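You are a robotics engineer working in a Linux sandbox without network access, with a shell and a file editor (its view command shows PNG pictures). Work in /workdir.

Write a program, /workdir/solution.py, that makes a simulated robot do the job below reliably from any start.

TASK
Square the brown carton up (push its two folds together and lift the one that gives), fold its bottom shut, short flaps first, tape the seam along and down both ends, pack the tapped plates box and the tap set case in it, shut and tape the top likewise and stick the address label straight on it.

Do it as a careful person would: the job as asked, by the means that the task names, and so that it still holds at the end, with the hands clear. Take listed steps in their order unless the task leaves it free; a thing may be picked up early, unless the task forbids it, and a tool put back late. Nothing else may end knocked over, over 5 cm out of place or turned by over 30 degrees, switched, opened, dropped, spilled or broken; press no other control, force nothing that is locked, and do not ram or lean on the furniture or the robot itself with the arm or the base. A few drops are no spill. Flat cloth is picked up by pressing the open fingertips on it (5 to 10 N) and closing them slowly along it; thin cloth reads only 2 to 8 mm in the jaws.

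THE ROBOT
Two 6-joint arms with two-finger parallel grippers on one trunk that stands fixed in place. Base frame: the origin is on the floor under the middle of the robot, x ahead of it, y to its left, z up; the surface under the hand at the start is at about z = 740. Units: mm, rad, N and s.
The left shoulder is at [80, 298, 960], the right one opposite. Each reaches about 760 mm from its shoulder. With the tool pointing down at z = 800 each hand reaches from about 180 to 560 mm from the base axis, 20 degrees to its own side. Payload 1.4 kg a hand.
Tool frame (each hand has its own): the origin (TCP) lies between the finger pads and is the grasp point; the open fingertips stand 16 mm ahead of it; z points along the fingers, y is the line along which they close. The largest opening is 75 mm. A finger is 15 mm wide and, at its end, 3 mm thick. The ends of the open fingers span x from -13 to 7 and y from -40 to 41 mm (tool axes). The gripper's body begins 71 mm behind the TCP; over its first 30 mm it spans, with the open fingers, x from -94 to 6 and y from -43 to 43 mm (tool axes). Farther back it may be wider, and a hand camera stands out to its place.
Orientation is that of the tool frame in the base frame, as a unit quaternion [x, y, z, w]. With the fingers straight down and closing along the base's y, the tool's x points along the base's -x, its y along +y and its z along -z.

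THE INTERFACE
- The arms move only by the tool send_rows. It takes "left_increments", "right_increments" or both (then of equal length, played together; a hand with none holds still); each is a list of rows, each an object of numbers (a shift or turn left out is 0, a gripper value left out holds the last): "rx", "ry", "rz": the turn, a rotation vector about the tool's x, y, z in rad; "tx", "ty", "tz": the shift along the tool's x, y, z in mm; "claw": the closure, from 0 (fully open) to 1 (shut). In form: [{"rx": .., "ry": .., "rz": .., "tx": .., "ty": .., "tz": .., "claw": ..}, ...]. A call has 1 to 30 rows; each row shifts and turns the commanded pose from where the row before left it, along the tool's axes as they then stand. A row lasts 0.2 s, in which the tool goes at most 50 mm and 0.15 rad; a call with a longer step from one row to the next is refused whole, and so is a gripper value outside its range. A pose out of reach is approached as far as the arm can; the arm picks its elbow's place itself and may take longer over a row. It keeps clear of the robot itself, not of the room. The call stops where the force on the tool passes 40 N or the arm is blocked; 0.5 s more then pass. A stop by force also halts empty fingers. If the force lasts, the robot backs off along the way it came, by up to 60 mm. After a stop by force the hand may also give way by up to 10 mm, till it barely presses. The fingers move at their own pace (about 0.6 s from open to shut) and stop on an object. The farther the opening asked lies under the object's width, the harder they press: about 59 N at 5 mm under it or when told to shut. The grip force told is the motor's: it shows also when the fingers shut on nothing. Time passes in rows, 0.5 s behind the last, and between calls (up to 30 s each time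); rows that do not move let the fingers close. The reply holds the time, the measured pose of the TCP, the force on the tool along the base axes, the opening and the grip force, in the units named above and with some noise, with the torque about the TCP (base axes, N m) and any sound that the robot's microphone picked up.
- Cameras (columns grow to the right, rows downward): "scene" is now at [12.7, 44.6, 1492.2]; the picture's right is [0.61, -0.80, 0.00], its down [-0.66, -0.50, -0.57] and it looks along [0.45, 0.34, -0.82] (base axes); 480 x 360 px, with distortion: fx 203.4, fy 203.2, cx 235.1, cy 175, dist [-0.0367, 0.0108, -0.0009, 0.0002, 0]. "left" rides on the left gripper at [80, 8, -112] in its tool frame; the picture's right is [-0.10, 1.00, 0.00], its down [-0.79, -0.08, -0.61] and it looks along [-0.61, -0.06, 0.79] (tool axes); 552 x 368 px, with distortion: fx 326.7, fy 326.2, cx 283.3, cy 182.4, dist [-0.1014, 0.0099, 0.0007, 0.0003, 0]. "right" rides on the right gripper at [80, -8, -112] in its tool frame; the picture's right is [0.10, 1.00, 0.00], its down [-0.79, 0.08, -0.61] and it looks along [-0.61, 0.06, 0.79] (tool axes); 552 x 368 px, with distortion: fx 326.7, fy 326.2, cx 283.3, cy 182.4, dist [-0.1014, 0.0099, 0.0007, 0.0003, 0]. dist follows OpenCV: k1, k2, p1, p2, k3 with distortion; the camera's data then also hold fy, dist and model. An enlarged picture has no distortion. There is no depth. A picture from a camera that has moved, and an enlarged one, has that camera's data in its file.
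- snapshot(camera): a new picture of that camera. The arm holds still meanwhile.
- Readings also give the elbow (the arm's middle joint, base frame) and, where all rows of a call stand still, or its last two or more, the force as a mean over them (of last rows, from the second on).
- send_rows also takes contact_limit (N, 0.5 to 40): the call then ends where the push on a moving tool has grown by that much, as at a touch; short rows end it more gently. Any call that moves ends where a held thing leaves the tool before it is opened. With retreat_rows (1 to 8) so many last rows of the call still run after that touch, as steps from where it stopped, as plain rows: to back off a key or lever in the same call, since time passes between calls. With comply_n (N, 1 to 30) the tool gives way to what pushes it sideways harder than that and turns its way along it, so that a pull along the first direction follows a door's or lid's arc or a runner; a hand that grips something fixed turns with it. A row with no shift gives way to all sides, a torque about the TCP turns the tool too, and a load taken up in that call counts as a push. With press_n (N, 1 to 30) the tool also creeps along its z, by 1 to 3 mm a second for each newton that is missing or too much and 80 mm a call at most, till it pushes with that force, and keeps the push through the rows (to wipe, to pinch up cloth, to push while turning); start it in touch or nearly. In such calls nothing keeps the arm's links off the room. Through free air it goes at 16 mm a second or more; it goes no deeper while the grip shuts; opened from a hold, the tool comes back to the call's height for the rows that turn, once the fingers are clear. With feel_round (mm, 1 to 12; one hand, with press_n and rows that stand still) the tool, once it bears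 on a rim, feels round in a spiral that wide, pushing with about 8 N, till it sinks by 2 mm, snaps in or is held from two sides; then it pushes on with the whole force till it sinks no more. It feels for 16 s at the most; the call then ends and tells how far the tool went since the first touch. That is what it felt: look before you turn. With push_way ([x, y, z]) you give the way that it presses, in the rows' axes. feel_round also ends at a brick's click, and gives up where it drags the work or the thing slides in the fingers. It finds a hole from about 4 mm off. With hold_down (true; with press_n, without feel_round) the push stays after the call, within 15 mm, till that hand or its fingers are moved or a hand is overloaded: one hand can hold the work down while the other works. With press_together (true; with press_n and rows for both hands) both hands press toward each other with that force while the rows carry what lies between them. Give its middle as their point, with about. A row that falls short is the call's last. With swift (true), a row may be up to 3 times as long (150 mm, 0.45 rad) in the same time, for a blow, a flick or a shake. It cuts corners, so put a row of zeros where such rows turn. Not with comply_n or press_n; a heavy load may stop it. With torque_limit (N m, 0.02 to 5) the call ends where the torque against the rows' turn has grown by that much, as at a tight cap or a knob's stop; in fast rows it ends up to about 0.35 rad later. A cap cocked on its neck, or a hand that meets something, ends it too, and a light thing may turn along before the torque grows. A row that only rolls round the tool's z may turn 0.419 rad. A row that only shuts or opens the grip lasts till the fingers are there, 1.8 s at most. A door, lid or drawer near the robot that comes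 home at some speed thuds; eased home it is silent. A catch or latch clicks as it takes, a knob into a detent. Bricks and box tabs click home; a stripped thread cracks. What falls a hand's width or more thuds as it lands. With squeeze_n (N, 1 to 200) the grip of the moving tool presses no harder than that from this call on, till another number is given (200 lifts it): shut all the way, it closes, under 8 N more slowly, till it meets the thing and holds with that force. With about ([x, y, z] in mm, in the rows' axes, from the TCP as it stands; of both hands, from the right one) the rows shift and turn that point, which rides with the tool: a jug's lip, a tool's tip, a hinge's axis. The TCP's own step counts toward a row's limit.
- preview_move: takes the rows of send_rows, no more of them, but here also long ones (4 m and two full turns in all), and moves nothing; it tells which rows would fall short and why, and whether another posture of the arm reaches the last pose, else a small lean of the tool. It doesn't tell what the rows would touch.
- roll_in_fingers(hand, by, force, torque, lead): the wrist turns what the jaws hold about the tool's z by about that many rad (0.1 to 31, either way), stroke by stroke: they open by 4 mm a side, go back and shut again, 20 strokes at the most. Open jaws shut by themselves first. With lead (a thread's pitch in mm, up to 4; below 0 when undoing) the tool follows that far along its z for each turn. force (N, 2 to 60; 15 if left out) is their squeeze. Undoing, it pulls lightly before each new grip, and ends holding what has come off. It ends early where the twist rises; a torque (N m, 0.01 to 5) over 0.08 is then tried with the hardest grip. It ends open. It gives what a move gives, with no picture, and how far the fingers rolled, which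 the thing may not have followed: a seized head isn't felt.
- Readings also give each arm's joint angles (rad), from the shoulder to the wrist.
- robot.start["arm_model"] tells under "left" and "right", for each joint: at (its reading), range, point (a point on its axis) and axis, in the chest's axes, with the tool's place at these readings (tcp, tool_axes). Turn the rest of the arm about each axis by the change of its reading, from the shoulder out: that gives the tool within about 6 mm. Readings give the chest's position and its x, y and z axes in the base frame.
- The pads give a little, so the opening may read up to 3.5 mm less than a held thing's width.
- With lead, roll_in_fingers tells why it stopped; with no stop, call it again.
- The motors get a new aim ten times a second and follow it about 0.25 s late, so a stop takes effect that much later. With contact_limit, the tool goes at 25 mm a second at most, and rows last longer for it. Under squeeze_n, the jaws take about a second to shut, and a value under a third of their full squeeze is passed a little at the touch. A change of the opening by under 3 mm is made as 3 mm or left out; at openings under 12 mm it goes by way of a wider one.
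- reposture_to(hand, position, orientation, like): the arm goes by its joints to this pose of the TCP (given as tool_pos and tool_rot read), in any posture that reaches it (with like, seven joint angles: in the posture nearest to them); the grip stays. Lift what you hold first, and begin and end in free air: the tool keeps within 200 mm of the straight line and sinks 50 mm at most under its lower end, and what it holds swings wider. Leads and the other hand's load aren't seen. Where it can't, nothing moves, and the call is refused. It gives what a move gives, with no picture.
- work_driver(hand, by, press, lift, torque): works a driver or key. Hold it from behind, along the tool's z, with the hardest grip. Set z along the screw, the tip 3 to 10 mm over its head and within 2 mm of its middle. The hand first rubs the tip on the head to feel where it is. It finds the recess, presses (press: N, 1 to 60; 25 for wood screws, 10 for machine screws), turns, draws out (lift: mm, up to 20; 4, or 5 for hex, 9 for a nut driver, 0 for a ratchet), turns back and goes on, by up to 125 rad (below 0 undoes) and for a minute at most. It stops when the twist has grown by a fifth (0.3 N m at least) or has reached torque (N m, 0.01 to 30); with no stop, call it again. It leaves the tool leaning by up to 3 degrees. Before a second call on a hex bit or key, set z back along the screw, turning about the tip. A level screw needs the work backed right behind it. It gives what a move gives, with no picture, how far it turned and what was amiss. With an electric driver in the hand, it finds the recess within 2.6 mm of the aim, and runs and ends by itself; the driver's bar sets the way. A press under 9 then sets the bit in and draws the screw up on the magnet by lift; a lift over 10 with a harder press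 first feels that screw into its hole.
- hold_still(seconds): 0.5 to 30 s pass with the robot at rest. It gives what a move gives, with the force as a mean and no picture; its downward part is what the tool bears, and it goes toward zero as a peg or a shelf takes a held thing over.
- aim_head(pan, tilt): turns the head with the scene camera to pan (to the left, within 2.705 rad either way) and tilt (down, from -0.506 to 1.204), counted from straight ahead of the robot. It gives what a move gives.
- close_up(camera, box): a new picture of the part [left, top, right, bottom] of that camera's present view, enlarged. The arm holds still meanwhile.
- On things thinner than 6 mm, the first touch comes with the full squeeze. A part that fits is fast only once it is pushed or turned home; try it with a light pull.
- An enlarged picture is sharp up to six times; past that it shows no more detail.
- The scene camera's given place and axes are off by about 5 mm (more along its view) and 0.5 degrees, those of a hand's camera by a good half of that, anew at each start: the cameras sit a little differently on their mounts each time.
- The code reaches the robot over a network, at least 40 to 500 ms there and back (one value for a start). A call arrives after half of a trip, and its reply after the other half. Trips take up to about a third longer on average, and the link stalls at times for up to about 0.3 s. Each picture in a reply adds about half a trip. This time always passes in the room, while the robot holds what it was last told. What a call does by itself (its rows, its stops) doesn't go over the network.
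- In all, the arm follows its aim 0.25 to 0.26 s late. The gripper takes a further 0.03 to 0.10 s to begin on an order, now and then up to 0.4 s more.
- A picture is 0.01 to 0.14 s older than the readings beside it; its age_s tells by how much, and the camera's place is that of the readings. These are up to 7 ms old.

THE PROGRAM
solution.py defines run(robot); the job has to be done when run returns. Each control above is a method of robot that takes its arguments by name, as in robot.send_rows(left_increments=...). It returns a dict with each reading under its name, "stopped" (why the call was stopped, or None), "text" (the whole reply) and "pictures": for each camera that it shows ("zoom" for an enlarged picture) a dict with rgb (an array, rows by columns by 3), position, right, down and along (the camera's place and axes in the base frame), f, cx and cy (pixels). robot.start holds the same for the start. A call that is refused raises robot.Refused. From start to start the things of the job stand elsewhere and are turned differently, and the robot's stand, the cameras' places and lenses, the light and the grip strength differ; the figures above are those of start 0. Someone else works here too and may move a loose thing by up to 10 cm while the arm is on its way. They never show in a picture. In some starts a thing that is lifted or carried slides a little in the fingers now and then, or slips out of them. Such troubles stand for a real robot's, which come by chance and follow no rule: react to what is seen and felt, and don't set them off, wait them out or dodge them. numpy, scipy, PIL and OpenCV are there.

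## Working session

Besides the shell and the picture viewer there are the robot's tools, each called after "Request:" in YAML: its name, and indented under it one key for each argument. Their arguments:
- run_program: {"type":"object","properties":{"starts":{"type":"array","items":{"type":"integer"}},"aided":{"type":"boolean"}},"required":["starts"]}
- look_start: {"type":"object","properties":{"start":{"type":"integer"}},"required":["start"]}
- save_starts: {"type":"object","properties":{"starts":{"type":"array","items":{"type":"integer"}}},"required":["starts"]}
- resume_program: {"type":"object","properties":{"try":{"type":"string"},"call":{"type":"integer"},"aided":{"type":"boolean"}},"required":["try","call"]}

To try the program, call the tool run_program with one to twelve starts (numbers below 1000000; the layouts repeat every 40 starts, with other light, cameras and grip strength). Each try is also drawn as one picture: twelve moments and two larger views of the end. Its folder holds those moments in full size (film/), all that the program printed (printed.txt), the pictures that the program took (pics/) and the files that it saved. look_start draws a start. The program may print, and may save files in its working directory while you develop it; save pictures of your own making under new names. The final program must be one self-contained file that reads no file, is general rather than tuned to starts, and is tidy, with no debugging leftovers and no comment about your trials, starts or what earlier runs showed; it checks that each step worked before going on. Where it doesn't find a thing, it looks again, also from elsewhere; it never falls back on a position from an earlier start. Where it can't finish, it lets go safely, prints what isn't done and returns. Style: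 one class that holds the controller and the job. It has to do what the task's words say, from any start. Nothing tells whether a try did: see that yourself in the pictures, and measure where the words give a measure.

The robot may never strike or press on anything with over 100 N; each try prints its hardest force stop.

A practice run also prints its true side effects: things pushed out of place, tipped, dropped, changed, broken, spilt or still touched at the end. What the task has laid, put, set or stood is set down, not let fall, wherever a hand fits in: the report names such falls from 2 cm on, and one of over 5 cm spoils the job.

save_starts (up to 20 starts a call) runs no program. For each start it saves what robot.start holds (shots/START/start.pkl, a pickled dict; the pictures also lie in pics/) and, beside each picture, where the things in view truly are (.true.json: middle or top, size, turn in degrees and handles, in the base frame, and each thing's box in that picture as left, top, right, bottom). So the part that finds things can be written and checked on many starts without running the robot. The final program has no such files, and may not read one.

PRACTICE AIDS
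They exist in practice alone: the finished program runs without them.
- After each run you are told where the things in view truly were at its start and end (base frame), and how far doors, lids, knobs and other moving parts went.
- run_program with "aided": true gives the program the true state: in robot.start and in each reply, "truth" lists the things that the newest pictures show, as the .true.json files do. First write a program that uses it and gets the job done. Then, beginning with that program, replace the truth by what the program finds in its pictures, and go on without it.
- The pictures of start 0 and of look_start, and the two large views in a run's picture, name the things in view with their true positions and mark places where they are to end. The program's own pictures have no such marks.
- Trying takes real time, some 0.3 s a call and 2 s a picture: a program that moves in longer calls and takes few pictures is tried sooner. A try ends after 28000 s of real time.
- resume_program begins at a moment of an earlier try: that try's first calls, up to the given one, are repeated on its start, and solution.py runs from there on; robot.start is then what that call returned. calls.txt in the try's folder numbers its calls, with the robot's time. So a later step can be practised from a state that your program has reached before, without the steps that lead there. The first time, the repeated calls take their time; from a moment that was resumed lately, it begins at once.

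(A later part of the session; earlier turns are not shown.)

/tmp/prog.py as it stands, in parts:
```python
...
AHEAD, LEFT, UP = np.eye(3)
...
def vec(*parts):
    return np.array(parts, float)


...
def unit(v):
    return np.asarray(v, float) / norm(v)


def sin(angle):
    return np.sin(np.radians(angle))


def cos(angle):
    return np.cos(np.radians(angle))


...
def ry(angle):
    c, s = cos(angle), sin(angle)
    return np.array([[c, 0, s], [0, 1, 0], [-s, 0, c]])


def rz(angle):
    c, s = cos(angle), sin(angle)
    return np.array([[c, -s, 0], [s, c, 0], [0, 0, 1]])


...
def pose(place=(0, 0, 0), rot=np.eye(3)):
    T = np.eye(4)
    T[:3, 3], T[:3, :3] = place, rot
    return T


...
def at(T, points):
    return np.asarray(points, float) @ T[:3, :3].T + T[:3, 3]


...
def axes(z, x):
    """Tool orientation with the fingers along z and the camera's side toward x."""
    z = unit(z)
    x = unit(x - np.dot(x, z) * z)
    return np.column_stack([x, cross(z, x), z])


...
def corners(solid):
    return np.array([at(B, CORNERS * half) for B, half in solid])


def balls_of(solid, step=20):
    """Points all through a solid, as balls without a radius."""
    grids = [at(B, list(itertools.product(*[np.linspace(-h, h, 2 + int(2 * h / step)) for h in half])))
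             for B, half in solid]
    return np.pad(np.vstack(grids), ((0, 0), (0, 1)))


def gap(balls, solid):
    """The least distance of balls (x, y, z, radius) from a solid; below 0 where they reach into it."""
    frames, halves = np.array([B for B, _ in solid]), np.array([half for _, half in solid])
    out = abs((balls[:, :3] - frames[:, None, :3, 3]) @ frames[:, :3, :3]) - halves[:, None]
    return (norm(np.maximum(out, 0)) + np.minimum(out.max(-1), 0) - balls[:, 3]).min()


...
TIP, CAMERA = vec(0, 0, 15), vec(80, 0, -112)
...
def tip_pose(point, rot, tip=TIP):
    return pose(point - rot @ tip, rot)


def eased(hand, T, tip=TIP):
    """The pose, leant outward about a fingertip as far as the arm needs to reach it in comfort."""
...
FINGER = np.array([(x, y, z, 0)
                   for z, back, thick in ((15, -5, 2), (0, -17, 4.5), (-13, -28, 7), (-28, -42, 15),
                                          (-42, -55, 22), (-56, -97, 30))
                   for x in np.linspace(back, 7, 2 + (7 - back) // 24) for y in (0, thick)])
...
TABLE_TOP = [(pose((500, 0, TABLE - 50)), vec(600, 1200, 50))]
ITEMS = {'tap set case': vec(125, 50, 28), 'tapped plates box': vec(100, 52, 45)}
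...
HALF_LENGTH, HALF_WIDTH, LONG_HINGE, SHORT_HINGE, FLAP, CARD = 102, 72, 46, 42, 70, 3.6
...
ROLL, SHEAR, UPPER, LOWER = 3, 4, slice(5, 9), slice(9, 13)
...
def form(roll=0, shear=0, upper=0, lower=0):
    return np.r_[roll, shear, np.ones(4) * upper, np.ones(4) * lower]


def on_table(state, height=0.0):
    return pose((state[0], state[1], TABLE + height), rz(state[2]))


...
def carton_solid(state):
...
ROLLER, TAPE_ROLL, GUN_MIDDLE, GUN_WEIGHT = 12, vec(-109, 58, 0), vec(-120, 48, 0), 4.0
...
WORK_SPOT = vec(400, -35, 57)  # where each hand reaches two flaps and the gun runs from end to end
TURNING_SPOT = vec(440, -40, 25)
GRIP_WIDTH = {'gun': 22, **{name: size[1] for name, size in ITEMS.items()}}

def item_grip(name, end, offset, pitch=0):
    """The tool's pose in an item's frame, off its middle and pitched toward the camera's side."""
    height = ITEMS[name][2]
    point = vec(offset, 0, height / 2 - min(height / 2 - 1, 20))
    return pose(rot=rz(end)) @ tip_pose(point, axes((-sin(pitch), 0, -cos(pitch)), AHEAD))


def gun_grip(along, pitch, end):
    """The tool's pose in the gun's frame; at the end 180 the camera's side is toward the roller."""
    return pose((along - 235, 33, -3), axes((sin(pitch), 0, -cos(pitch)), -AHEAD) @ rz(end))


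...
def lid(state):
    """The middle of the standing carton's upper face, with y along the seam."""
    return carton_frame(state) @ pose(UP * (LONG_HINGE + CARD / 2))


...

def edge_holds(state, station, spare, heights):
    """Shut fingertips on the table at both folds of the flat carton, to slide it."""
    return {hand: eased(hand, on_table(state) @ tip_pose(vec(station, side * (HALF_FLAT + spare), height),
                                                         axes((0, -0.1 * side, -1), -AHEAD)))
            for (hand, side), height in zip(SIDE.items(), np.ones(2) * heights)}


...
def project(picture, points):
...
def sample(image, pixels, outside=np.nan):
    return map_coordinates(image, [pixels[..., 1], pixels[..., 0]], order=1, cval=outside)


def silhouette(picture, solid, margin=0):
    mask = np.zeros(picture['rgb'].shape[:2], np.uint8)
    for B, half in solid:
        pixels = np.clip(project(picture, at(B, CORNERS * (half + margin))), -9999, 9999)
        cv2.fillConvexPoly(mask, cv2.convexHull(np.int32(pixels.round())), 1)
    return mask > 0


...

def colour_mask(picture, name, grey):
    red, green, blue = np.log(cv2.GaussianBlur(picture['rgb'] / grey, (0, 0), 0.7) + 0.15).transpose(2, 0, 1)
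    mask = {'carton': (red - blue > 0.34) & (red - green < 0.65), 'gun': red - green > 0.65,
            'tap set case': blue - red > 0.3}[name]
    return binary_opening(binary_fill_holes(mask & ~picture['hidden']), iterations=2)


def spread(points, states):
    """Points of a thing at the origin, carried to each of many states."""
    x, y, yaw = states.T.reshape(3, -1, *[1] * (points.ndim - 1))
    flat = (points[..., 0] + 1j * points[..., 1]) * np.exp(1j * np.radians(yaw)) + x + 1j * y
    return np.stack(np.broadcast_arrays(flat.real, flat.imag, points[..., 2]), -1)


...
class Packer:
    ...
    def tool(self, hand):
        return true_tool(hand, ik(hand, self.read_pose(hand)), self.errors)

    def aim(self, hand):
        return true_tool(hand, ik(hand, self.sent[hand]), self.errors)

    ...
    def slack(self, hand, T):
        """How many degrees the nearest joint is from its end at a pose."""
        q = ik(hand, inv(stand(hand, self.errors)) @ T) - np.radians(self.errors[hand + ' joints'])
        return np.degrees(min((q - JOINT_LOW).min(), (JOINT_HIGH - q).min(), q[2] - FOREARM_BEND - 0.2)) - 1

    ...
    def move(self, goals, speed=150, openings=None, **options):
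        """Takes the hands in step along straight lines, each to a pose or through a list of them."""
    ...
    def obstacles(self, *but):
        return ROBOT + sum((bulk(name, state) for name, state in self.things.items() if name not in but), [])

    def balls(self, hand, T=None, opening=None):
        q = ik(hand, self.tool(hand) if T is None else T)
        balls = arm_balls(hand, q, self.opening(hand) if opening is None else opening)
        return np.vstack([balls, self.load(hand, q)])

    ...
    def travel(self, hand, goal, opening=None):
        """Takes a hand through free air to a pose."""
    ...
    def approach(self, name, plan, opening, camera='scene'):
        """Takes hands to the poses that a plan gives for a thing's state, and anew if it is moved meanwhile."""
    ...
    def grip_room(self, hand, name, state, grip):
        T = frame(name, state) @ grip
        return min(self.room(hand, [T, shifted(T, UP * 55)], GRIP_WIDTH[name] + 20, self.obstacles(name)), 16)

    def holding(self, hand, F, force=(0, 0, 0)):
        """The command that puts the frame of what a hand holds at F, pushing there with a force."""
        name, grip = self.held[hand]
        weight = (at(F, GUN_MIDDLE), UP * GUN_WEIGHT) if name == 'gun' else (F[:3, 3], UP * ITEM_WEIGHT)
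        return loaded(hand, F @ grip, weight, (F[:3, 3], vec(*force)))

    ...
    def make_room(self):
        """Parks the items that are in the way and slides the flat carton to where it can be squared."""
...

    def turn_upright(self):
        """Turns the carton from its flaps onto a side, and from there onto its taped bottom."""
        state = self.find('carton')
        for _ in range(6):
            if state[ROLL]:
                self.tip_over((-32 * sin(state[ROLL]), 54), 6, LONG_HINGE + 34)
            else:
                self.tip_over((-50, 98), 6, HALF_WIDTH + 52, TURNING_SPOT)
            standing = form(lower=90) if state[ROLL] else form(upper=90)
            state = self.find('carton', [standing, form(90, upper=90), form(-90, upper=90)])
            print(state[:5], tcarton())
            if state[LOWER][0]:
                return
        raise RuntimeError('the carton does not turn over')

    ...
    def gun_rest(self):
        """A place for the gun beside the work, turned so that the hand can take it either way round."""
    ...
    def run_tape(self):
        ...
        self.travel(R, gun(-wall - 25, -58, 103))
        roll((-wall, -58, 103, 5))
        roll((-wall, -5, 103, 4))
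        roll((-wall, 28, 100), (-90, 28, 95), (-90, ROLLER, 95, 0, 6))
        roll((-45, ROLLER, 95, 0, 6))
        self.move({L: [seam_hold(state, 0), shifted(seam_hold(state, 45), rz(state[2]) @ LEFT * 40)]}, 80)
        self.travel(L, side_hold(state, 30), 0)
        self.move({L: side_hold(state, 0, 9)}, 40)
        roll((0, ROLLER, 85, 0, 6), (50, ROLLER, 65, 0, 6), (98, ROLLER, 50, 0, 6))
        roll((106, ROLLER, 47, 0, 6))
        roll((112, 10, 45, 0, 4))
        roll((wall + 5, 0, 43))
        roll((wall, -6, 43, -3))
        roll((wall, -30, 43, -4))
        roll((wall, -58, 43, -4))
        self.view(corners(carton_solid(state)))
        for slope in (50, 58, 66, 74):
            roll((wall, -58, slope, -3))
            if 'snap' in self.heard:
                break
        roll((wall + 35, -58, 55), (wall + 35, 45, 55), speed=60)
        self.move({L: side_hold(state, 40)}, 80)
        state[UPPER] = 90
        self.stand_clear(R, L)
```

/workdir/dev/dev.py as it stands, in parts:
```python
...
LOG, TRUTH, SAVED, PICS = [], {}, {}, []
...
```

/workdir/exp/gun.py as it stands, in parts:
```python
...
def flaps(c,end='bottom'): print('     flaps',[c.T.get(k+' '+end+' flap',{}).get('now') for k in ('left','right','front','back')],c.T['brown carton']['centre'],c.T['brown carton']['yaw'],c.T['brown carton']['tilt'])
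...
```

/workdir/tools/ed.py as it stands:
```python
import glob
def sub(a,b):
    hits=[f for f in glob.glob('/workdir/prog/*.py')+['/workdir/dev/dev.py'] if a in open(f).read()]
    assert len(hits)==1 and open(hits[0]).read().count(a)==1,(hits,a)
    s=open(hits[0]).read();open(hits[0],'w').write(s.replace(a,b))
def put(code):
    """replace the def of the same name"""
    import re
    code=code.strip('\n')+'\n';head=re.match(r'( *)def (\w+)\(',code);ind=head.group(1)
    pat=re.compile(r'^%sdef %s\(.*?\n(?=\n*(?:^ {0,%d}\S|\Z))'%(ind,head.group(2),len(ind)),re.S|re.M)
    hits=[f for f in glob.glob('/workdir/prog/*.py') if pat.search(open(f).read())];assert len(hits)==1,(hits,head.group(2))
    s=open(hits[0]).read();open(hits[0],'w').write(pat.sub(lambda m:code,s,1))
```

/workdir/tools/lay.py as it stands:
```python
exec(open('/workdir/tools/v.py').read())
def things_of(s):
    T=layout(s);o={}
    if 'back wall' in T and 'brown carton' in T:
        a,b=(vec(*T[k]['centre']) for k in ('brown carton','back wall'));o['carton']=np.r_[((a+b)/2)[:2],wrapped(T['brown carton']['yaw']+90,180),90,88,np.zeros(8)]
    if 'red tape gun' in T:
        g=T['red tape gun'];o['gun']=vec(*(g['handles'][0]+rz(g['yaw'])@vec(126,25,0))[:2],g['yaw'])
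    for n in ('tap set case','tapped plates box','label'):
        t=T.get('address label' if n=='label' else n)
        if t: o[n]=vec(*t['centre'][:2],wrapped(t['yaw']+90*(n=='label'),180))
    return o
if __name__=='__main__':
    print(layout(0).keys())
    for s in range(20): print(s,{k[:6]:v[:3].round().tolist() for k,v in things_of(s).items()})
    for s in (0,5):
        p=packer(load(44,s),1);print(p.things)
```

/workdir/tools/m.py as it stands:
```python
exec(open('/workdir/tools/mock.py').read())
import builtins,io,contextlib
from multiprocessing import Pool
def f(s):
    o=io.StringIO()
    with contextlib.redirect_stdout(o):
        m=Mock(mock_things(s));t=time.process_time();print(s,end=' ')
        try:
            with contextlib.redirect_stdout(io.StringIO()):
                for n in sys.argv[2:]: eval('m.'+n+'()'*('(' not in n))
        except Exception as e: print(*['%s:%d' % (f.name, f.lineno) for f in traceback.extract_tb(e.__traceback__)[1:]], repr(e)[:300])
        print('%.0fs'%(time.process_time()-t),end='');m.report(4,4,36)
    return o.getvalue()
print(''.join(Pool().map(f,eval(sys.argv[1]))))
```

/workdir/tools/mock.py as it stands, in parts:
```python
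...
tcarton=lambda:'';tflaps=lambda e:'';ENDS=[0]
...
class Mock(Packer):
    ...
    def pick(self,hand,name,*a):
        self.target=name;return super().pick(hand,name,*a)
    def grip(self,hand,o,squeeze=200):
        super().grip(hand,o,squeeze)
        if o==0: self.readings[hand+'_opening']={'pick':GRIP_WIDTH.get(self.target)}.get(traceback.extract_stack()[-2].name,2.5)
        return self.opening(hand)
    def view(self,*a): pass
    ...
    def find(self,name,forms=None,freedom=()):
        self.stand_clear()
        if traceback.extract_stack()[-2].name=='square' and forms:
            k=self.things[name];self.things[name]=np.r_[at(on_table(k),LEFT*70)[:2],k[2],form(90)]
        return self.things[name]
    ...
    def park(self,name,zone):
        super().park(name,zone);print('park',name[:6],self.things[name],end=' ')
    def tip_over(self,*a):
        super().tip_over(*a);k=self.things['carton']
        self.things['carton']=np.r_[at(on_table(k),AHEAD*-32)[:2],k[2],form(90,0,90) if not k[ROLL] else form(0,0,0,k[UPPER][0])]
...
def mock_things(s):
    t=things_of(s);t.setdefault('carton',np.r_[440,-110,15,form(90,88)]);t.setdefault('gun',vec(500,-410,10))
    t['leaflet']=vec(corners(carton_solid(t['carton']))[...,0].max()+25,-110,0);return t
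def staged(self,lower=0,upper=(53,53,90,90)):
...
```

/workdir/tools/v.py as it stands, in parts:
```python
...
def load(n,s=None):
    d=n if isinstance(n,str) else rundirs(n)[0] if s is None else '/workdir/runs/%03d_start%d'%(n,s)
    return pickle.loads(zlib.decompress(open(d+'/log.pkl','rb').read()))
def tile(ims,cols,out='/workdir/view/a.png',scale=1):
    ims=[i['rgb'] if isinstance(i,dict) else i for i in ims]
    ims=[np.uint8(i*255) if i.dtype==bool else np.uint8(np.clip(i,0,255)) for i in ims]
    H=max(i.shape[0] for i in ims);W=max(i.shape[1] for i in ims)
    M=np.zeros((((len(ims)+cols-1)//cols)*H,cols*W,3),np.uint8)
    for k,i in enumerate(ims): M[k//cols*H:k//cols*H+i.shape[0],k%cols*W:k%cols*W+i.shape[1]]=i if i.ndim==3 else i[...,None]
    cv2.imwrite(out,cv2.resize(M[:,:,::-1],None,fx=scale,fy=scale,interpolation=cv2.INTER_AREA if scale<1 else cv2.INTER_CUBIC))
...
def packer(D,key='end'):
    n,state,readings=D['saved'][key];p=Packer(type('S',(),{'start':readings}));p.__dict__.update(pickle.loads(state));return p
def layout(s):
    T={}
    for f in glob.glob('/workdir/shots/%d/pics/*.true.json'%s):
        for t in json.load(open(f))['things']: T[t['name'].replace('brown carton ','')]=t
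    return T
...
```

Request:
resume_program:
  try: "054_start0"
  call: 343
  aided: true

```text
start 0: the program ran to its end; ended at 619 s after 6 calls; force stops 0; side effects: none; picture: runs/055_start0/film.png
truly, at the start (base frame, mm): brown carton middle [467.0, 84.0, 742.0], turned -106.0 degrees; tapped plates box middle [304.0, 335.0, 762.0], turned 59.0 degrees; brown carton inside top [429.0, 95.0, 813.0], turned -106.0 degrees; tap set case middle [484.0, 260.0, 754.0], turned 171.0 degrees; address label middle [638.0, 216.0, 815.0], turned -59.0 degrees; brown carton back bottom flap middle [350.0, -28.0, 751.0], turned to 0.0 degrees (shut 90.0, open 0.0); brown carton back wall middle [429.0, -51.0, 751.0], turned to 178.0 degrees (shut 90.0, open 0.0); brown carton front bottom flap middle [389.0, 106.0, 742.0], turned to 0.0 degrees (shut 90.0, open 0.0); brown carton left bottom flap middle [401.0, 134.0, 748.0], turned to 0.0 degrees (shut 90.0, open 0.0); brown carton back top flap middle [507.0, -73.0, 751.0], turned to 0.0 degrees (shut 90.0, open 0.0); brown carton left wall middle [475.0, 113.0, 748.0], turned to 2.0 degrees (shut 90.0, open 0.0); thick washer middle [213.0, 501.0, 774.0], turned 0.0 degrees; brown carton front top flap middle [545.0, 61.0, 742.0], turned to 0.0 degrees (shut 90.0, open 0.0); brown carton left top flap middle [550.0, 92.0, 748.0], turned to 0.0 degrees (shut 90.0, open 0.0); jig parts board middle [183.0, 615.0, 759.0], turned 0.0 degrees; label feeder middle [660.0, 229.0, 777.0], turned -59.0 degrees
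truly, at the end (base frame, mm): brown carton middle [386.0, -101.0, 856.0], turned -29.0 degrees; tapped plates box middle [304.0, 335.0, 762.0], turned 59.0 degrees; brown carton inside top [421.0, -38.0, 896.0], turned -29.0 degrees; tap set case middle [405.0, 461.0, 754.0], turned -180.0 degrees; address label middle [638.0, 216.0, 815.0], turned -59.0 degrees
truly, parts that move: brown carton back bottom flap turns from 90 (shut) to 0 (open) degrees: 0 at the start, 0 to 0 on the way, 0 at the end; brown carton back wall turns from 90 (shut) to 0 (open) degrees: 178 at the start, 178 to 178 on the way, 178 at the end; brown carton front bottom flap turns from 90 (shut) to 0 (open) degrees: 0 at the start, 0 to 52.8 on the way, 52.8 at the end; brown carton left bottom flap turns from 90 (shut) to 0 (open) degrees: 0 at the start, 0 to 0 on the way, 0 at the end; brown carton back top flap turns from 90 (shut) to 0 (open) degrees: 0 at the start, 0 to 0 on the way, 0 at the end; brown carton left wall turns from 90 (shut) to 0 (open) degrees: 2 at the start, 2 to 2 on the way, 2 at the end; brown carton front top flap turns from 90 (shut) to 0 (open) degrees: 0 at the start, 0 to 2 on the way, 2 at the end; brown carton left top flap turns from 90 (shut) to 0 (open) degrees: 0 at the start, 0 to 0 on the way, 0 at the end
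  #344 ['find', 'stand_clear', 'travel']  ['right hand out of reach, approached as far as the arm can: row 7 (row 7: joint 6 at its end (1 is at the shoulder); short by 15.0 mm and 0.122 rad)']
experiment:1516 run_tape:1361 find:946 stand_clear:893 travel:884 play:787 RuntimeError('a pose was out of reach')
calls 6 pics 2 cpu 0
```

```bash
cd /workdir && sed -n '309,319p;346,353p' runs/054_start0/calls.txt | cut -c1-100; wc -l runs/054_start0/calls.txt
```

```text
309 567.7 s close_up
310 568.5 s close_up
311 569.1 s preview_move
312 569.4 s preview_move
313 569.8 s preview_move
314 570.1 s preview_move
315 570.5 s preview_move
316 570.9 s preview_move
317 572.2 s aim_head
318 572.6 s snapshot
319 573.1 s close_up
346 611.0 s snapshot
347 613.4 s send_rows
348 615.6 s send_rows
349 617.2 s send_rows
350 617.6 s snapshot
351 622.9 s send_rows
352 623.2 s close_up
353 623.9 s close_up
388 runs/054_start0/calls.txt
```

```bash
cd /workdir && sed -i "s/', 343, 8$/', 349, 8/" solution.py && grep -c "', 349, 8" solution.py
```

```text
1
```

Request:
resume_program:
  try: "054_start0"
  call: 349
  aided: true

```text
start 0: the program ran to its end; ended at 840 s after 92 calls; force stops 0; side effects: none; picture: runs/056_start0/film.png
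truly, at the start (base frame, mm): brown carton middle [467.0, 84.0, 742.0], turned -106.0 degrees; tapped plates box middle [304.0, 335.0, 762.0], turned 59.0 degrees; brown carton inside top [429.0, 95.0, 813.0], turned -106.0 degrees; tap set case middle [484.0, 260.0, 754.0], turned 171.0 degrees; address label middle [638.0, 216.0, 815.0], turned -59.0 degrees; brown carton back bottom flap middle [350.0, -28.0, 751.0], turned to 0.0 degrees (shut 90.0, open 0.0); brown carton back wall middle [429.0, -51.0, 751.0], turned to 178.0 degrees (shut 90.0, open 0.0); brown carton front bottom flap middle [389.0, 106.0, 742.0], turned to 0.0 degrees (shut 90.0, open 0.0); brown carton left bottom flap middle [401.0, 134.0, 748.0], turned to 0.0 degrees (shut 90.0, open 0.0); brown carton back top flap middle [507.0, -73.0, 751.0], turned to 0.0 degrees (shut 90.0, open 0.0); brown carton left wall middle [475.0, 113.0, 748.0], turned to 2.0 degrees (shut 90.0, open 0.0); thick washer middle [213.0, 501.0, 774.0], turned 0.0 degrees; brown carton front top flap middle [545.0, 61.0, 742.0], turned to 0.0 degrees (shut 90.0, open 0.0); brown carton left top flap middle [550.0, 92.0, 748.0], turned to 0.0 degrees (shut 90.0, open 0.0); jig parts board middle [183.0, 615.0, 759.0], turned 0.0 degrees; label feeder middle [660.0, 229.0, 777.0], turned -59.0 degrees
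truly, at the end (base frame, mm): brown carton middle [454.0, 22.0, 787.0], turned -36.0 degrees; tapped plates box middle [304.0, 335.0, 762.0], turned 59.0 degrees; brown carton inside top [412.0, -35.0, 748.0], turned -36.0 degrees; tap set case middle [405.0, 461.0, 754.0], turned -180.0 degrees; address label middle [638.0, 216.0, 815.0], turned -59.0 degrees
truly, parts that move: brown carton back bottom flap turns from 90 (shut) to 0 (open) degrees: 0 at the start, 0 to 90.4 on the way, 90.2 at the end; brown carton back wall turns from 90 (shut) to 0 (open) degrees: 178 at the start, 92.7 to 178 on the way, 92.8 at the end; brown carton front bottom flap turns from 90 (shut) to 0 (open) degrees: 0 at the start, 0 to 90.4 on the way, 90.2 at the end; brown carton left bottom flap turns from 90 (shut) to 0 (open) degrees: 0 at the start, 0 to 90.1 on the way, 89.9 at the end; brown carton back top flap turns from 90 (shut) to 0 (open) degrees: 0 at the start, -2.9 to 1.1 on the way, 0.1 at the end; brown carton left wall turns from 90 (shut) to 0 (open) degrees: 2 at the start, 2 to 87.3 on the way, 87.2 at the end; brown carton front top flap turns from 90 (shut) to 0 (open) degrees: 0 at the start, 0 to 5.9 on the way, 0.7 at the end; brown carton left top flap turns from 90 (shut) to 0 (open) degrees: 0 at the start, 0 to 1.3 on the way, 1.3 at the end
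run_tape', 'roll', 'move']  ['heard: rip, rip, rip, rip']
(98, 12, 50, 0, 6) [-0.3 92.  13.5] 49 rip, rip, rip, riprip, rip, rip, rip [422.5 -42.  856. ] yaw 61 tilt 90 wall [87.2] [90, 90, 90, 93] STALE
(106, 12, 47, 0, 6) [ -0.9 101.2  13.2] 46  [422.5 -42.  856. ] yaw 61 tilt 90 wall [87.2] [90, 90, 90, 93] STALE
(112, 10, 45, 0, 4) [ -1.1 103.5  14. ] 44  [422.5 -42.  856. ] yaw 61 tilt 90 wall [87.2] [90, 90, 90, 93] STALE
(120.8, 0, 43) [  1.3 114.9   7.6] 42  [422.5 -42.  856. ] yaw 61 tilt 90 wall [87.2] [90, 90, 90, 93] STALE
  #371 ['run_tape', 'roll', 'move']  ['heard: rip']
(115.8, -6, 43, -3) [ -1.4 110.8  -3.4] 43 rip [424.  -43.5 856. ] yaw 63 tilt 90 wall [87.2] [90, 90, 90, 93] STALE
  #372 ['run_tape', 'roll', 'move']  ['heard: rip']
(115.8, -30, 43, -4) [ -1.9 109.5 -26.9] 42 rip [425. -44. 856.] yaw 63 tilt 90 wall [87.2] [90, 90, 90, 93] STALE
  #373 ['run_tape', 'roll', 'move']  ['heard: rip']
(115.8, -58, 43, -4) [ -2.7 109.6 -55.3] 42 rip [425. -44. 856.] yaw 63 tilt 90 wall [87.2] [90, 90, 90, 93] STALE
  #375 ['run_tape', 'roll', 'move']  ['heard: snap']
(115.8, -58, 50, -3) [ -0.3 109.6 -55.9] 49 snap [425.  -47.5 856. ] yaw 63 tilt 90 wall [87.2] [90, 90, 90, 93]
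(150.8, 45, 55) [  1.4 149.5  45.4] 55  [425.  -47.5 856. ] yaw 63 tilt 90 wall [87.2] [90, 90, 90, 93]
  [431. -50. 856.] yaw 66 tilt 90 wall [87.3] [1, 0, 1, 0] [  3.9 -15.9  16.6] [-2.1 18.1  6.2]
  [414.  -84.  854.5] yaw 65 tilt 166 wall [87.2] [1, 0, 1, 0] [  3.8 -15.6  17.6] [-3.2 17.5  7. ]
  [415.5 -59.  853.5] yaw 25 tilt 167 wall [87.2] [1, 0, 1, 0] [ 4.6 -8.1 11.9] [-4.9 13.3 10.4]
  [426.  -54.5 813.5] yaw 25 tilt 180 wall [87.2] [1, 0, 1, 0] [ 4.2 -9.7 10.4] [-3.7 12.6  6. ]
[353.5 -80.6  24.5 -90.    0. ] [425.5 -55.  813.5] yaw 25 tilt 180 wall [] [1, 0, 1, 0] STALE
  [426. -54. 813.] yaw 26 tilt 180 wall [87.2] [1, 0, 1, 0] [ 5.5 -8.6  9.2] [-5.7 13.4  7.9]
  [387.5 -70.5 835.5] yaw 25 tilt 52 wall [87.2] [1, 0, 1, 0] [ 5.  -9.5 12. ] [-4.8 12.9  9.6]
  [387.5 -70.5 835.5] yaw 25 tilt 52 wall [87.2] [1, 0, 1, 0] [ 5.  -9.5 12. ] [-4.8 12.9  9.6]
  [400.  -65.5 789. ] yaw 23 tilt 89 wall [87.2] [1, 0, 1, 0] [ 4.9 -9.4  9.2] [-4.1 12.9  7.3]
[389.4 -63.8  23.1   0.    0. ] [398.5 -65.5 787. ] yaw 22 tilt 90 wall [] [1, 0, 1, 0] STALE
settle [389.4 -63.8  23.1   0.    0. ] [398.5 -65.5 787. ] yaw 22 tilt 90 wall [] [1, 0, 1, 0] STALE
settle [405.7 -36.5  54.    0.    1.2] [414.  -37.5 787. ] yaw 54 tilt 90 wall [] [1, 0, 1, 1] STALE
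calls 92 pics 22 cpu 7
```

```bash
cd /workdir && cat > /tmp/a.py <<'E'
exec(open('tools/v.py').read())
D=load(56);P=D['pics']
print([(i,p['camera'][0],p['n']) for i,p in enumerate(P)])
tile([P[i] for i in (3,4,10,19)],4)
E
python3 /tmp/a.py; ls runs/056_start0/film; head -12 runs/056_start0/printed.txt | cut -c1-150
```

```text
[(0, 's', 351), (1, 's', 352), (2, 's', 354), (3, 's', 374), (4, 's', 380), (5, 's', 387), (6, 's', 388), (7, 's', 391), (8, 's', 404), (9, 's', 405), (10, 's', 406), (11, 's', 407), (12, 's', 410), (13, 's', 423), (14, 's', 424), (15, 's', 425), (16, 's', 426), (17, 's', 428), (18, 's', 435), (19, 's', 436), (20, 's', 437), (21, 's', 441)]
00_601s.png
01_634s.png
02_634s.png
03_673s.png
04_710s.png
05_748s.png
06_748s.png
07_788s.png
08_832s.png
09_839s.png
10_839s.png
11_840s.png
(-115.8, -58, 103, 5) [   0.5 -108.5  -54.8] 104  [423.5 -40.  856. ] yaw 61 tilt 90 wall [87.2] [90, 90, 90, 93] STALE
  #359 ['run_tape', 'roll', 'move']  ['heard: rip, rip']
(-115.8, -5, 103, 4) [  -1.5 -114.3   -2.5] 104 rip, rip [423.5 -40.  856. ] yaw 61 tilt 90 wall [87.2] [90, 90, 90, 93] STALE
  #360 ['run_tape', 'roll', 'move']  ['heard: rip']
(-90, 12, 95, 0, 6) [ -0.9 -92.7  11.2] 95 rip [423.5 -40.  856. ] yaw 61 tilt 90 wall [87.2] [90, 90, 90, 93] STALE
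  #361 ['run_tape', 'roll', 'move']  ['heard: rip']
(-45, 12, 95, 0, 6) [  4.5 -61.1  12. ] 93 rip [423.5 -40.  856. ] yaw 61 tilt 90 wall [87.2] [90, 90, 90, 93] STALE
  #364 ['experiment', 'run_tape', 'travel']  ['heard: rip']
  #366 ['run_tape', 'roll', 'move']  ['heard: rip, rip, rip, rip']
  #367 ['run_tape', 'roll', 'move']  ['heard: rip, rip, rip, rip']
(98, 12, 50, 0, 6) [-0.3 92.  13.5] 49 rip, rip, rip, riprip, rip, rip, rip [422.5 -42.  856. ] yaw 61 tilt 90 wall [87.2] [90, 90, 90, 93] STALE
(106, 12, 47, 0, 6) [ -0.9 101.2  13.2] 46  [422.5 -42.  856. ] yaw 61 tilt 90 wall [87.2] [90, 90, 90, 93] STALE
```

View /workdir/view/a.png

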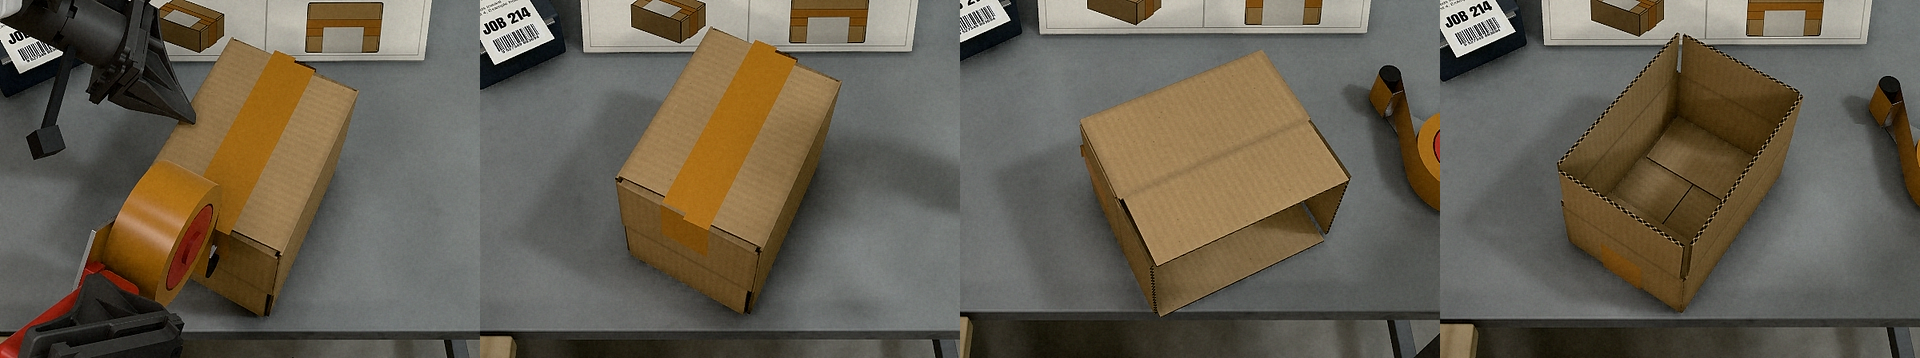

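View /workdir/runs/056_start0/film.png

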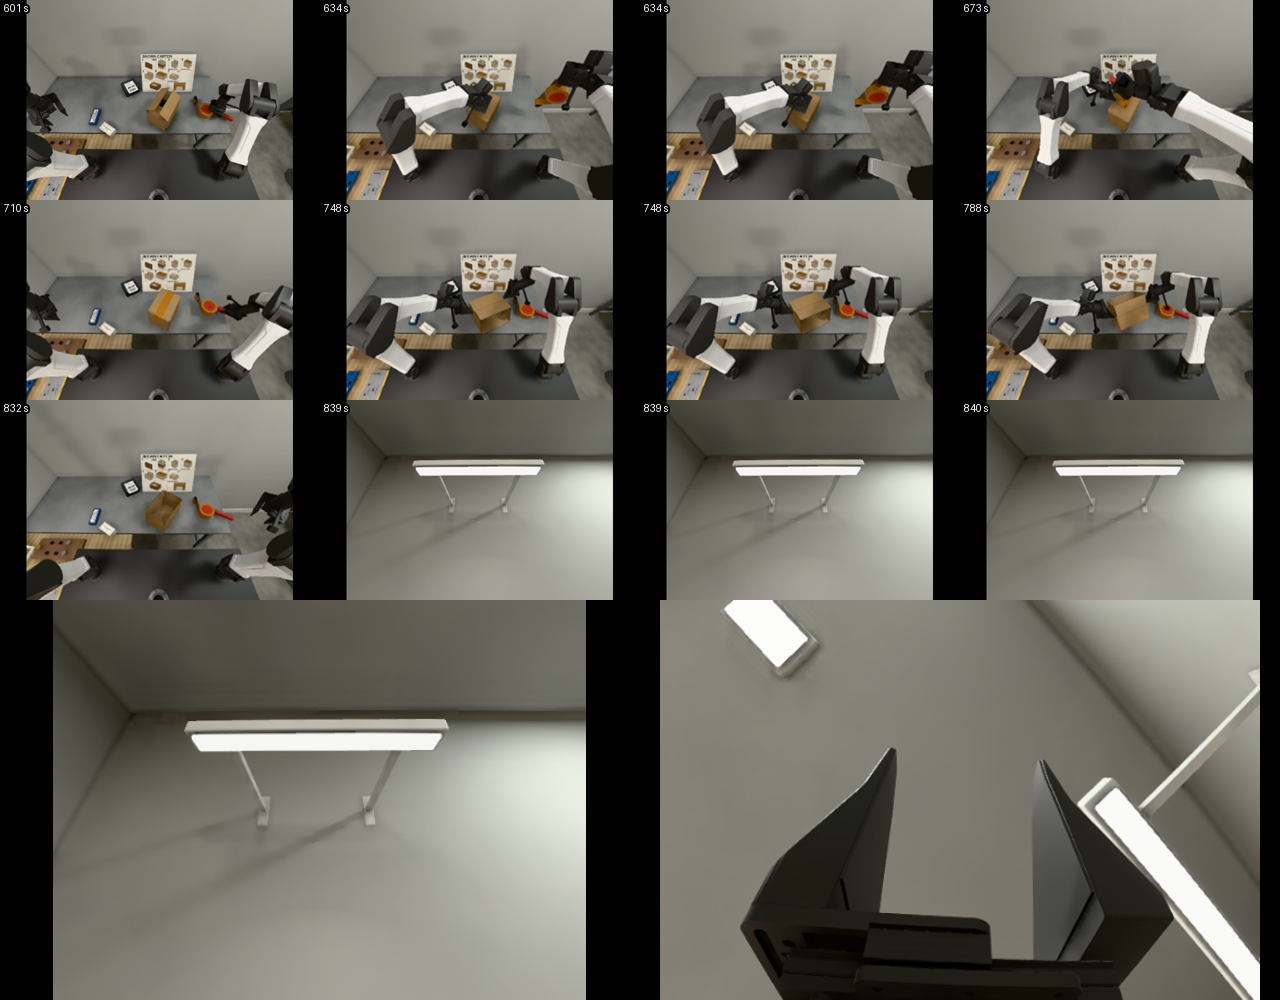

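```bash
cd /workdir
cat > /tmp/a.py <<'E'
exec(open('tools/mock.py').read())
m=Mock(mock_things(0))
def place(st,name,e,s,lean):
    w,h=ITEMS[name][1:]/2
    return on_table(st)@pose((e,s,8+h*cos(lean)+w*abs(sin(lean))),ry(-lean)@rz(90))
for name,es in (('tap set case',(28,32,36)),('tapped plates box',(-24,-27,-30))):
  res=[]
  for e,s,lean,off,pitch in itertools.product(es,(24,30),(10,14,18),(0,15),(-10,-5,0,5)):
    w=np.full(4,99.)
    for x,y,yaw in ((400,-35,57),(411,-46,57)):
        st=np.r_[x,y,yaw,form(lower=90)];F=place(st,name,e,s,lean*np.sign(e));T=F@item_grip(name,0,off,pitch)
        B=m.balls(L,T,ITEMS[name][1]+7);C=carton_solid(st)
        w=np.minimum(w,[m.slack(L,T),gap(B[:2*len(FINGER)],C),gap(B[2*len(FINGER):],C),gap(B,[(place(st,'tap set case',34,26,0),ITEMS['tap set case']/2)]) if e<0 else 99])
    res.append((w.min(),e,s,lean,off,pitch,w))
  for r in sorted(res,key=lambda r:-r[0])[:7]: print(name,r[1:])
D=load(56);q=D['pics'][6];st=q['spots'][0][1];g=packer(D).grey
for q in (q,load(54)['pics'][27]):
  l=np.log(cv2.GaussianBlur(q['rgb']/g,(0,0),1)+.15);im=l[...,0]-l[...,2]
  for pts in ([(0,s,0) for s in (-95,0,80,88,95)],[(0,104,-z) for z in (8,16,30,50,62,70)]):
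    print([np.round(sample(im,project(q,at(lid(st),np.add(pts,(e,0,0))))),2).tolist() for e in (0,-45,45)])
E
python3 /tmp/a.py
```

```text
tap set case (28, 24, 14, 15, 0, array([19.7,  2.9,  0.1, 99. ]))
tap set case (28, 30, 14, 15, 0, array([21.6,  2.9, -0.4, 99. ]))
tap set case (28, 24, 10, 15, 0, array([22.1, -0.7,  0.6, 99. ]))
tap set case (28, 30, 10, 15, 0, array([23.9, -0.7,  0.2, 99. ]))
tap set case (28, 30, 10, 15, -5, array([12.3, -0.8, -0.6, 99. ]))
tap set case (36, 30, 14, 15, 0, array([22.4, -0.8, -0.4, 99. ]))
tap set case (36, 24, 14, 15, 0, array([20.6, -0.8,  0.1, 99. ]))
tapped plates box (-30, 30, 18, 15, 0, array([30.8,  6.3,  8.2,  7.7]))
tapped plates box (-30, 24, 18, 15, 0, array([29.3,  6.3,  5.5,  7.7]))
tapped plates box (-27, 30, 18, 15, 0, array([30.8,  9.3,  8.2,  5.3]))
tapped plates box (-27, 24, 18, 15, 0, array([29.2,  9.3,  5.5,  5.3]))
tapped plates box (-27, 30, 18, 15, -5, array([19.7,  6.6,  4.3,  5.1]))
tapped plates box (-30, 30, 18, 15, 5, array([40.8,  6.1,  4.1,  7.1]))
tapped plates box (-27, 30, 18, 15, 5, array([40.7,  9.1,  4.1,  5.1]))
[[1.61, 1.57, 1.51, 1.48, 1.47], [0.18, 0.54, 0.55, 0.55, 0.55], [0.54, 0.56, 0.58, 0.56, 0.5]]
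[[1.41, 1.68, 1.57, 1.67, 1.49, 0.93], [0.6, 0.78, 0.81, 0.82, 0.82, 0.82], [0.75, 0.77, 0.82, 0.81, 0.82, 0.8]]
[[1.65, 1.65, 1.55, 1.39, 0.53], [0.12, 0.61, 0.57, 0.56, 0.56], [0.54, 0.57, 0.58, 0.58, 0.53]]
[[0.63, 0.84, 0.87, 0.91, 0.87, 0.86], [0.61, 0.71, 0.83, 0.86, 0.9, 0.86], [0.82, 0.83, 0.81, 0.84, 0.83, 0.85]]
```

```bash
cd /workdir && cat > /tmp/e.py <<'E'
exec(open('tools/ed.py').read())
sub("GRIP_WIDTH = {","PACKED = {'tap set case': (30, 14), 'tapped plates box': (-28, -17)}  # place across the carton, lean of the hand\nGRIP_WIDTH = {")
sub('''def gun_grip(along, pitch, end):''','''def in_carton(state, name, lift=0):
    """An item's frame over its place in the carton, tilted so that the hand clears the flaps."""
    (across, lean), (_, half_width, half_height) = PACKED[name], ITEMS[name] / 2
    height = 8 + half_height * cos(lean) + half_width * abs(sin(lean))
    return on_table(state, height + lift) @ pose((across, 27, 0), ry(-lean) @ rz(90))


def gun_grip(along, pitch, end):''')
put('''
    def turn_upright(self):
        """Turns the carton from its flaps onto a side, and from there onto its taped bottom."""
        for _ in range(6):
            if self.things['carton'][ROLL]:
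                self.tip_over((-35, 70), 6, LONG_HINGE + 37)
                standing = form(lower=90)
            else:
                self.tip_over((-50, 104), 6, HALF_WIDTH + 52, TURNING_SPOT)
                standing = form(upper=90)
            if self.find('carton', [standing, form(90, upper=90)])[LOWER][0]:
                return
        raise RuntimeError('the carton does not turn over')
''')
sub('''def colour_mask(picture, name, grey):
    red, green, blue = np.log(cv2.GaussianBlur(picture['rgb'] / grey, (0, 0), 0.7) + 0.15).transpose(2, 0, 1)
''','''def channels(picture, grey):
    return np.log(cv2.GaussianBlur(picture['rgb'] / grey, (0, 0), 0.7) + 0.15).transpose(2, 0, 1)


def colour_mask(picture, name, grey):
    red, green, blue = channels(picture, grey)
''')
sub('''def spread(points, states):''','''def tape_shows(picture, grey, points, across):
    """Whether all the points are of a deeper orange than the card on both sides of them."""
    red, _, blue = channels(picture, grey)
    tape, *card = (sample(red - blue, project(picture, points + across * side)) for side in (0, -45, 45))
    print('tape', tape - np.mean(card, 0))
    return np.all(tape - np.mean(card, 0) > 0.25)


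def spread(points, states):''')
E
python3 /tmp/e.py
cat >> prog/70_tape.py <<'E'

    def taped(self):
        """Whether tape lies along the whole seam and down both ends. A hand's camera looks at the far end."""
        top = lid(self.find('carton'))
        near, far = (at(top, [(0, end * 104, -depth) for depth in (12, 30, 48)]) for end in (1, -1))
        seam = at(top, [(0, along, 0) for along in range(-90, 91, 15)])
        if not tape_shows(self.view(corners(carton_solid(self.things['carton']))), self.grey, np.r_[near, seam], top[:3, 0]):
            return False
        self.travel(R, end_outlook(self.things['carton']), 75)
        return tape_shows(self.picture(R), self.grey, far, top[:3, 0])
E
cat > prog/80_pack.py <<'E'

    # Packing

    def packed(self, name):
        """Whether the scene camera sees an item at its place in the carton."""
        state = self.find('carton')
        picture = self.view(corners(carton_solid(state)))
        red, _, blue = channels(picture, self.grey)
        share = (red - blue < 0.25)[silhouette(picture, [(in_carton(state, name), ITEMS[name] / 2)], -8)].mean()
        print('packed', share)
        return share > 0.3

    def pack(self, name):
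        grips = [item_grip(name, end, 15) for end in (0, 180)]
        state = self.find(name)
        if max(self.grip_room(L, name, state, grip) for grip in grips) < 8:
            self.park(name, balls_of(carton_solid(self.things['carton'])))
        self.pick(L, name, grips)
        self.held[L] = name, grips[0]
        state = self.approach('carton', lambda state: {L: self.holding(L, in_carton(state, name, 180))}, None)
        way = [eased(L, self.holding(L, in_carton(state, name, lift))) for lift in (180, 150, 120, 80, 20)]
        self.move({L: way}, 80)
        print(tcarton(), TRUTH[name]['centre'], (self.aim(L) - self.tool(L))[:3, 3])
        self.move({L: in_carton(state, name) @ grips[0]}, 25)
        print(tcarton(), TRUTH[name]['centre'], (self.aim(L) - self.tool(L))[:3, 3])
        self.grip(L, GRIP_WIDTH[name] + 8)
        del self.held[L]
        self.move({L: way[::-1]}, 80)
        if not self.packed(name):
            raise RuntimeError(f'the {name} is not in the carton')
        print(tcarton(), TRUTH[name])
E
cat > /tmp/a.py <<'E'
exec(open('tools/mock.py').read())
m=Mock(mock_things(0));m.things={'gun':vec(430,-330,60),'leaflet':vec(560,-110,0)}
res=[]
for e,s,z,roll in itertools.product((-90,-130),(-170,-200),(40,80),range(0,360,30)):
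    w=np.full(2,99.)
    for x,y,yaw,lo in itertools.product((385,425),(-50,),(52,66),(0,90)):
        st=m.things['carton']=np.r_[x,y,yaw,form(upper=90,lower=lo)]
        eye=vec(e,s,z);T=lid(st)@tip_pose(eye,axes(vec(0,-104,-30)-eye,UP)@rz(roll)@ry(30),CAMERA)
        w=np.minimum(w,[m.slack(R,T),gap(m.balls(R,T,75),m.obstacles()+TABLE_TOP)])
    res.append((min(w*(2,1)),e,s,z,roll,w))
for r in sorted(res,key=lambda r:-r[0])[:8]: print(r[1:])
E
python3 /tmp/a.py
```

```text
(-130, -170, 80, 180, array([9.1, 0.2]))
(-130, -200, 80, 150, array([11.3, -0.4]))
(-130, -170, 40, 180, array([19.9, -0.5]))
(-90, -200, 40, 150, array([ 2.7, -0.7]))
(-130, -170, 80, 120, array([ 2.2, -1.1]))
(-90, -170, 40, 180, array([10.6, -1.1]))
(-130, -200, 40, 180, array([ 3.7, -1.2]))
(-130, -200, 40, 150, array([12.6, -1.3]))
```

```bash
cd /workdir && cat > /tmp/a.py <<'E'
exec(open('tools/mock.py').read())
m=Mock(mock_things(0));m.things={'gun':vec(430,-330,60),'leaflet':vec(560,-110,0)}
res=[]
for e,s,z,roll,k in itertools.product((-60,-110,-160),(-160,-190),(60,100,140),range(60,271,30),(20,35)):
    w=np.full(2,99.)
    for x,y,yaw,lo in itertools.product((385,425),(-50,),(52,66),(0,90)):
        st=m.things['carton']=np.r_[x,y,yaw,form(upper=90,lower=lo)]
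        eye=vec(e,s,z);T=lid(st)@tip_pose(eye,axes(vec(0,-104,-30)-eye,UP)@rz(roll)@ry(k),CAMERA)
        w=np.minimum(w,[m.slack(R,T),gap(m.balls(R,T,0),m.obstacles()+TABLE_TOP)])
        if w.min()<0: break
    res.append((min(w*(2,1)),e,s,z,roll,k,w,-unit(eye-vec(0,-104,-30))[1]))
for r in sorted(res,key=lambda r:-r[0])[:8]: print(r[1:])
print([mock_things(s)['leaflet'][0].round() for s in range(20)])
E
python3 /tmp/a.py
```

```text
(-160, -160, 140, 150, 20, array([26.9, 53.3]), np.float64(0.23326045082856198))
(-160, -160, 140, 150, 35, array([29.6, 39.1]), np.float64(0.23326045082856198))
(-160, -190, 140, 150, 35, array([18.3, 50.5]), np.float64(0.34567435353523046))
(-110, -160, 140, 150, 20, array([22.4, 35.5]), np.float64(0.26655788972285194))
(-160, -190, 100, 150, 35, array([19.8, 31.3]), np.float64(0.3850043050343484))
(-160, -160, 100, 150, 20, array([28.1, 29.2]), np.float64(0.2621405711165879))
(-160, -190, 100, 150, 20, array([14.5, 37.1]), np.float64(0.3850043050343484))
(-160, -190, 140, 150, 20, array([14. , 60.6]), np.float64(0.34567435353523046))
[np.float64(631.0), np.float64(603.0), np.float64(524.0), np.float64(558.0), np.float64(612.0), np.float64(609.0), np.float64(610.0), np.float64(628.0), np.float64(653.0), np.float64(603.0), np.float64(603.0), np.float64(580.0), np.float64(608.0), np.float64(586.0), np.float64(603.0), np.float64(664.0), np.float64(563.0), np.float64(537.0), np.float64(620.0), np.float64(553.0)]
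```

```bash
cd /workdir && cat > /tmp/e.py <<'E'
exec(open('tools/ed.py').read())
sub('''def edge_holds(''','''def end_outlook(state):
    """The pose from which the right hand's camera sees the end that is turned away from the robot."""
    eye = vec(-160, -185, 125)
    return lid(state) @ tip_pose(eye, axes(vec(0, -HALF_LENGTH, -30) - eye, UP) @ rz(150) @ ry(22), CAMERA)


def edge_holds(''')
sub('''        roll((0, ROLLER, 85, 0, 6), (50, ROLLER, 65, 0, 6), (98, ROLLER, 50, 0, 6))
        roll((106, ROLLER, 47, 0, 6))
        roll((112, 10, 45, 0, 4))
        roll((wall + 5, 0, 43))
        roll((wall, -6, 43, -3))
        roll((wall, -30, 43, -4))
        roll((wall, -58, 43, -4))
        self.view(corners(carton_solid(state)))
''','''        roll((0, ROLLER, 85, 0, 6), (50, ROLLER, 65, 0, 6), (106, ROLLER, 47, 0, 6))
        roll((114, 10, 45, 0, 4), (wall + 10, 0, 43), (wall, -6, 43, -3))
        roll((wall, -58, 43, -4))
''')
E
python3 /tmp/e.py
cat >> tools/mock.py <<'E'
Mock.packed=lambda *a:True;tape_shows=lambda *a:True
import collections;TRUTH=collections.defaultdict(lambda:collections.defaultdict(int))
def here(self,lower=90,upper=0):
    self.make_room();self.things['carton']=np.r_[WORK_SPOT,form(0,0,upper,lower)];self.things['gun']=self.gun_rest()
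Mock.here=here
def packs(self):
    for n in ITEMS: self.pack(n)
Mock.packs=packs
E
sed -i "s/t\['leaflet'\]=vec(corners(carton_solid(t\['carton'\]))\[...,0\].max()+25,/t['leaflet']=vec(max(560,corners(carton_solid(t['carton']))[...,0].max()+25),/" tools/mock.py
nproc; OMP_NUM_THREADS=1 python3 tools/m.py "[0,2,7]" here packs crease_short fold_rest take_gun run_tape "put(R,m.gun_rest())" taped return_gun
```

```text
2
0 5s
     ('fold_rest:1337', 'left') [38.9 97.9 30.3]
2 6s
     ('approach:1004', 'right') [ 18.1  -3.  211.6]
     ('fold_rest:1327', 'right') [ 30.8   1.5 158.8]
     ('fold_rest:1331', 'right') [ 27.4  -3.  105.7]
     ('fold_rest:1333', 'right') [ 27.4 -16.3  96.1]
     ('fold_rest:1337', 'left') [38.9 97.9 30.3]
     ('run_tape:1389', 'right') [ 34.8 -21.4 184.7]
     ('roll:1380', 'right') [ 31.  -16.1  41.4]
7 7s
     ('fold_rest:1337', 'left') [38.9 97.9 30.3]
```

```bash
cd /workdir && cat tools/lay.py; cat > /tmp/a.py <<'E'
exec(open('tools/mock.py').read())
for d in sorted(glob.glob('runs/04[0-6]_*')):
    try:
        p=packer(load(d));print(d[5:],p.things['leaflet'],len(p.things),end='; ')
    except Exception as e: pass
print()
for s in range(20):
    t=layout(s).get('leaflet');print(s,t and (t['centre'],t['yaw']),end='; ')
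E
python3 /tmp/a.py
```

```text
exec(open('/workdir/tools/v.py').read())
def things_of(s):
    T=layout(s);o={}
    if 'back wall' in T and 'brown carton' in T:
        a,b=(vec(*T[k]['centre']) for k in ('brown carton','back wall'));o['carton']=np.r_[((a+b)/2)[:2],wrapped(T['brown carton']['yaw']+90,180),90,88,np.zeros(8)]
    if 'red tape gun' in T:
        g=T['red tape gun'];o['gun']=vec(*(g['handles'][0]+rz(g['yaw'])@vec(126,25,0))[:2],g['yaw'])
    for n in ('tap set case','tapped plates box','label'):
        t=T.get('address label' if n=='label' else n)
        if t: o[n]=vec(*t['centre'][:2],wrapped(t['yaw']+90*(n=='label'),180))
    return o
if __name__=='__main__':
    print(layout(0).keys())
    for s in range(20): print(s,{k[:6]:v[:3].round().tolist() for k,v in things_of(s).items()})
    for s in (0,5):
        p=packer(load(44,s),1);print(p.things)
041_start0 [633.8 -83.1  -1. ] 6; 042_start0 [631.5 -83.8  -0.3] 6; 042_start3 [589.9 -64.5  -0.3] 6; 042_start5 [ 640.6 -138.1    0.7] 6; 043_start0 [625.5 -86.2   0.6] 6; 043_start3 [593.3 -64.   -0.3] 6; 043_start5 [ 632.2 -137.1    0.2] 6; 044_start0 [639.2 -80.5  -0.2] 6; 044_start5 [ 646.5 -141.8    0.5] 6; 045_start0 [639.2 -80.5  -0.2] 6; 046_start0 [639.2 -80.5  -0.2] 6; 
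0 None; 1 ([695.0, -73.0, 873.0], -91.0); 2 ([688.0, -75.0, 873.0], -90.0); 3 None; 4 None; 5 None; 6 None; 7 None; 8 None; 9 ([685.0, -57.0, 873.0], -92.0); 10 ([741.0, -130.0, 873.0], -90.0); 11 ([658.0, -51.0, 873.0], -89.0); 12 None; 13 None; 14 None; 15 None; 16 ([695.0, -21.0, 873.0], -88.0); 17 None; 18 None; 19 None; 
```

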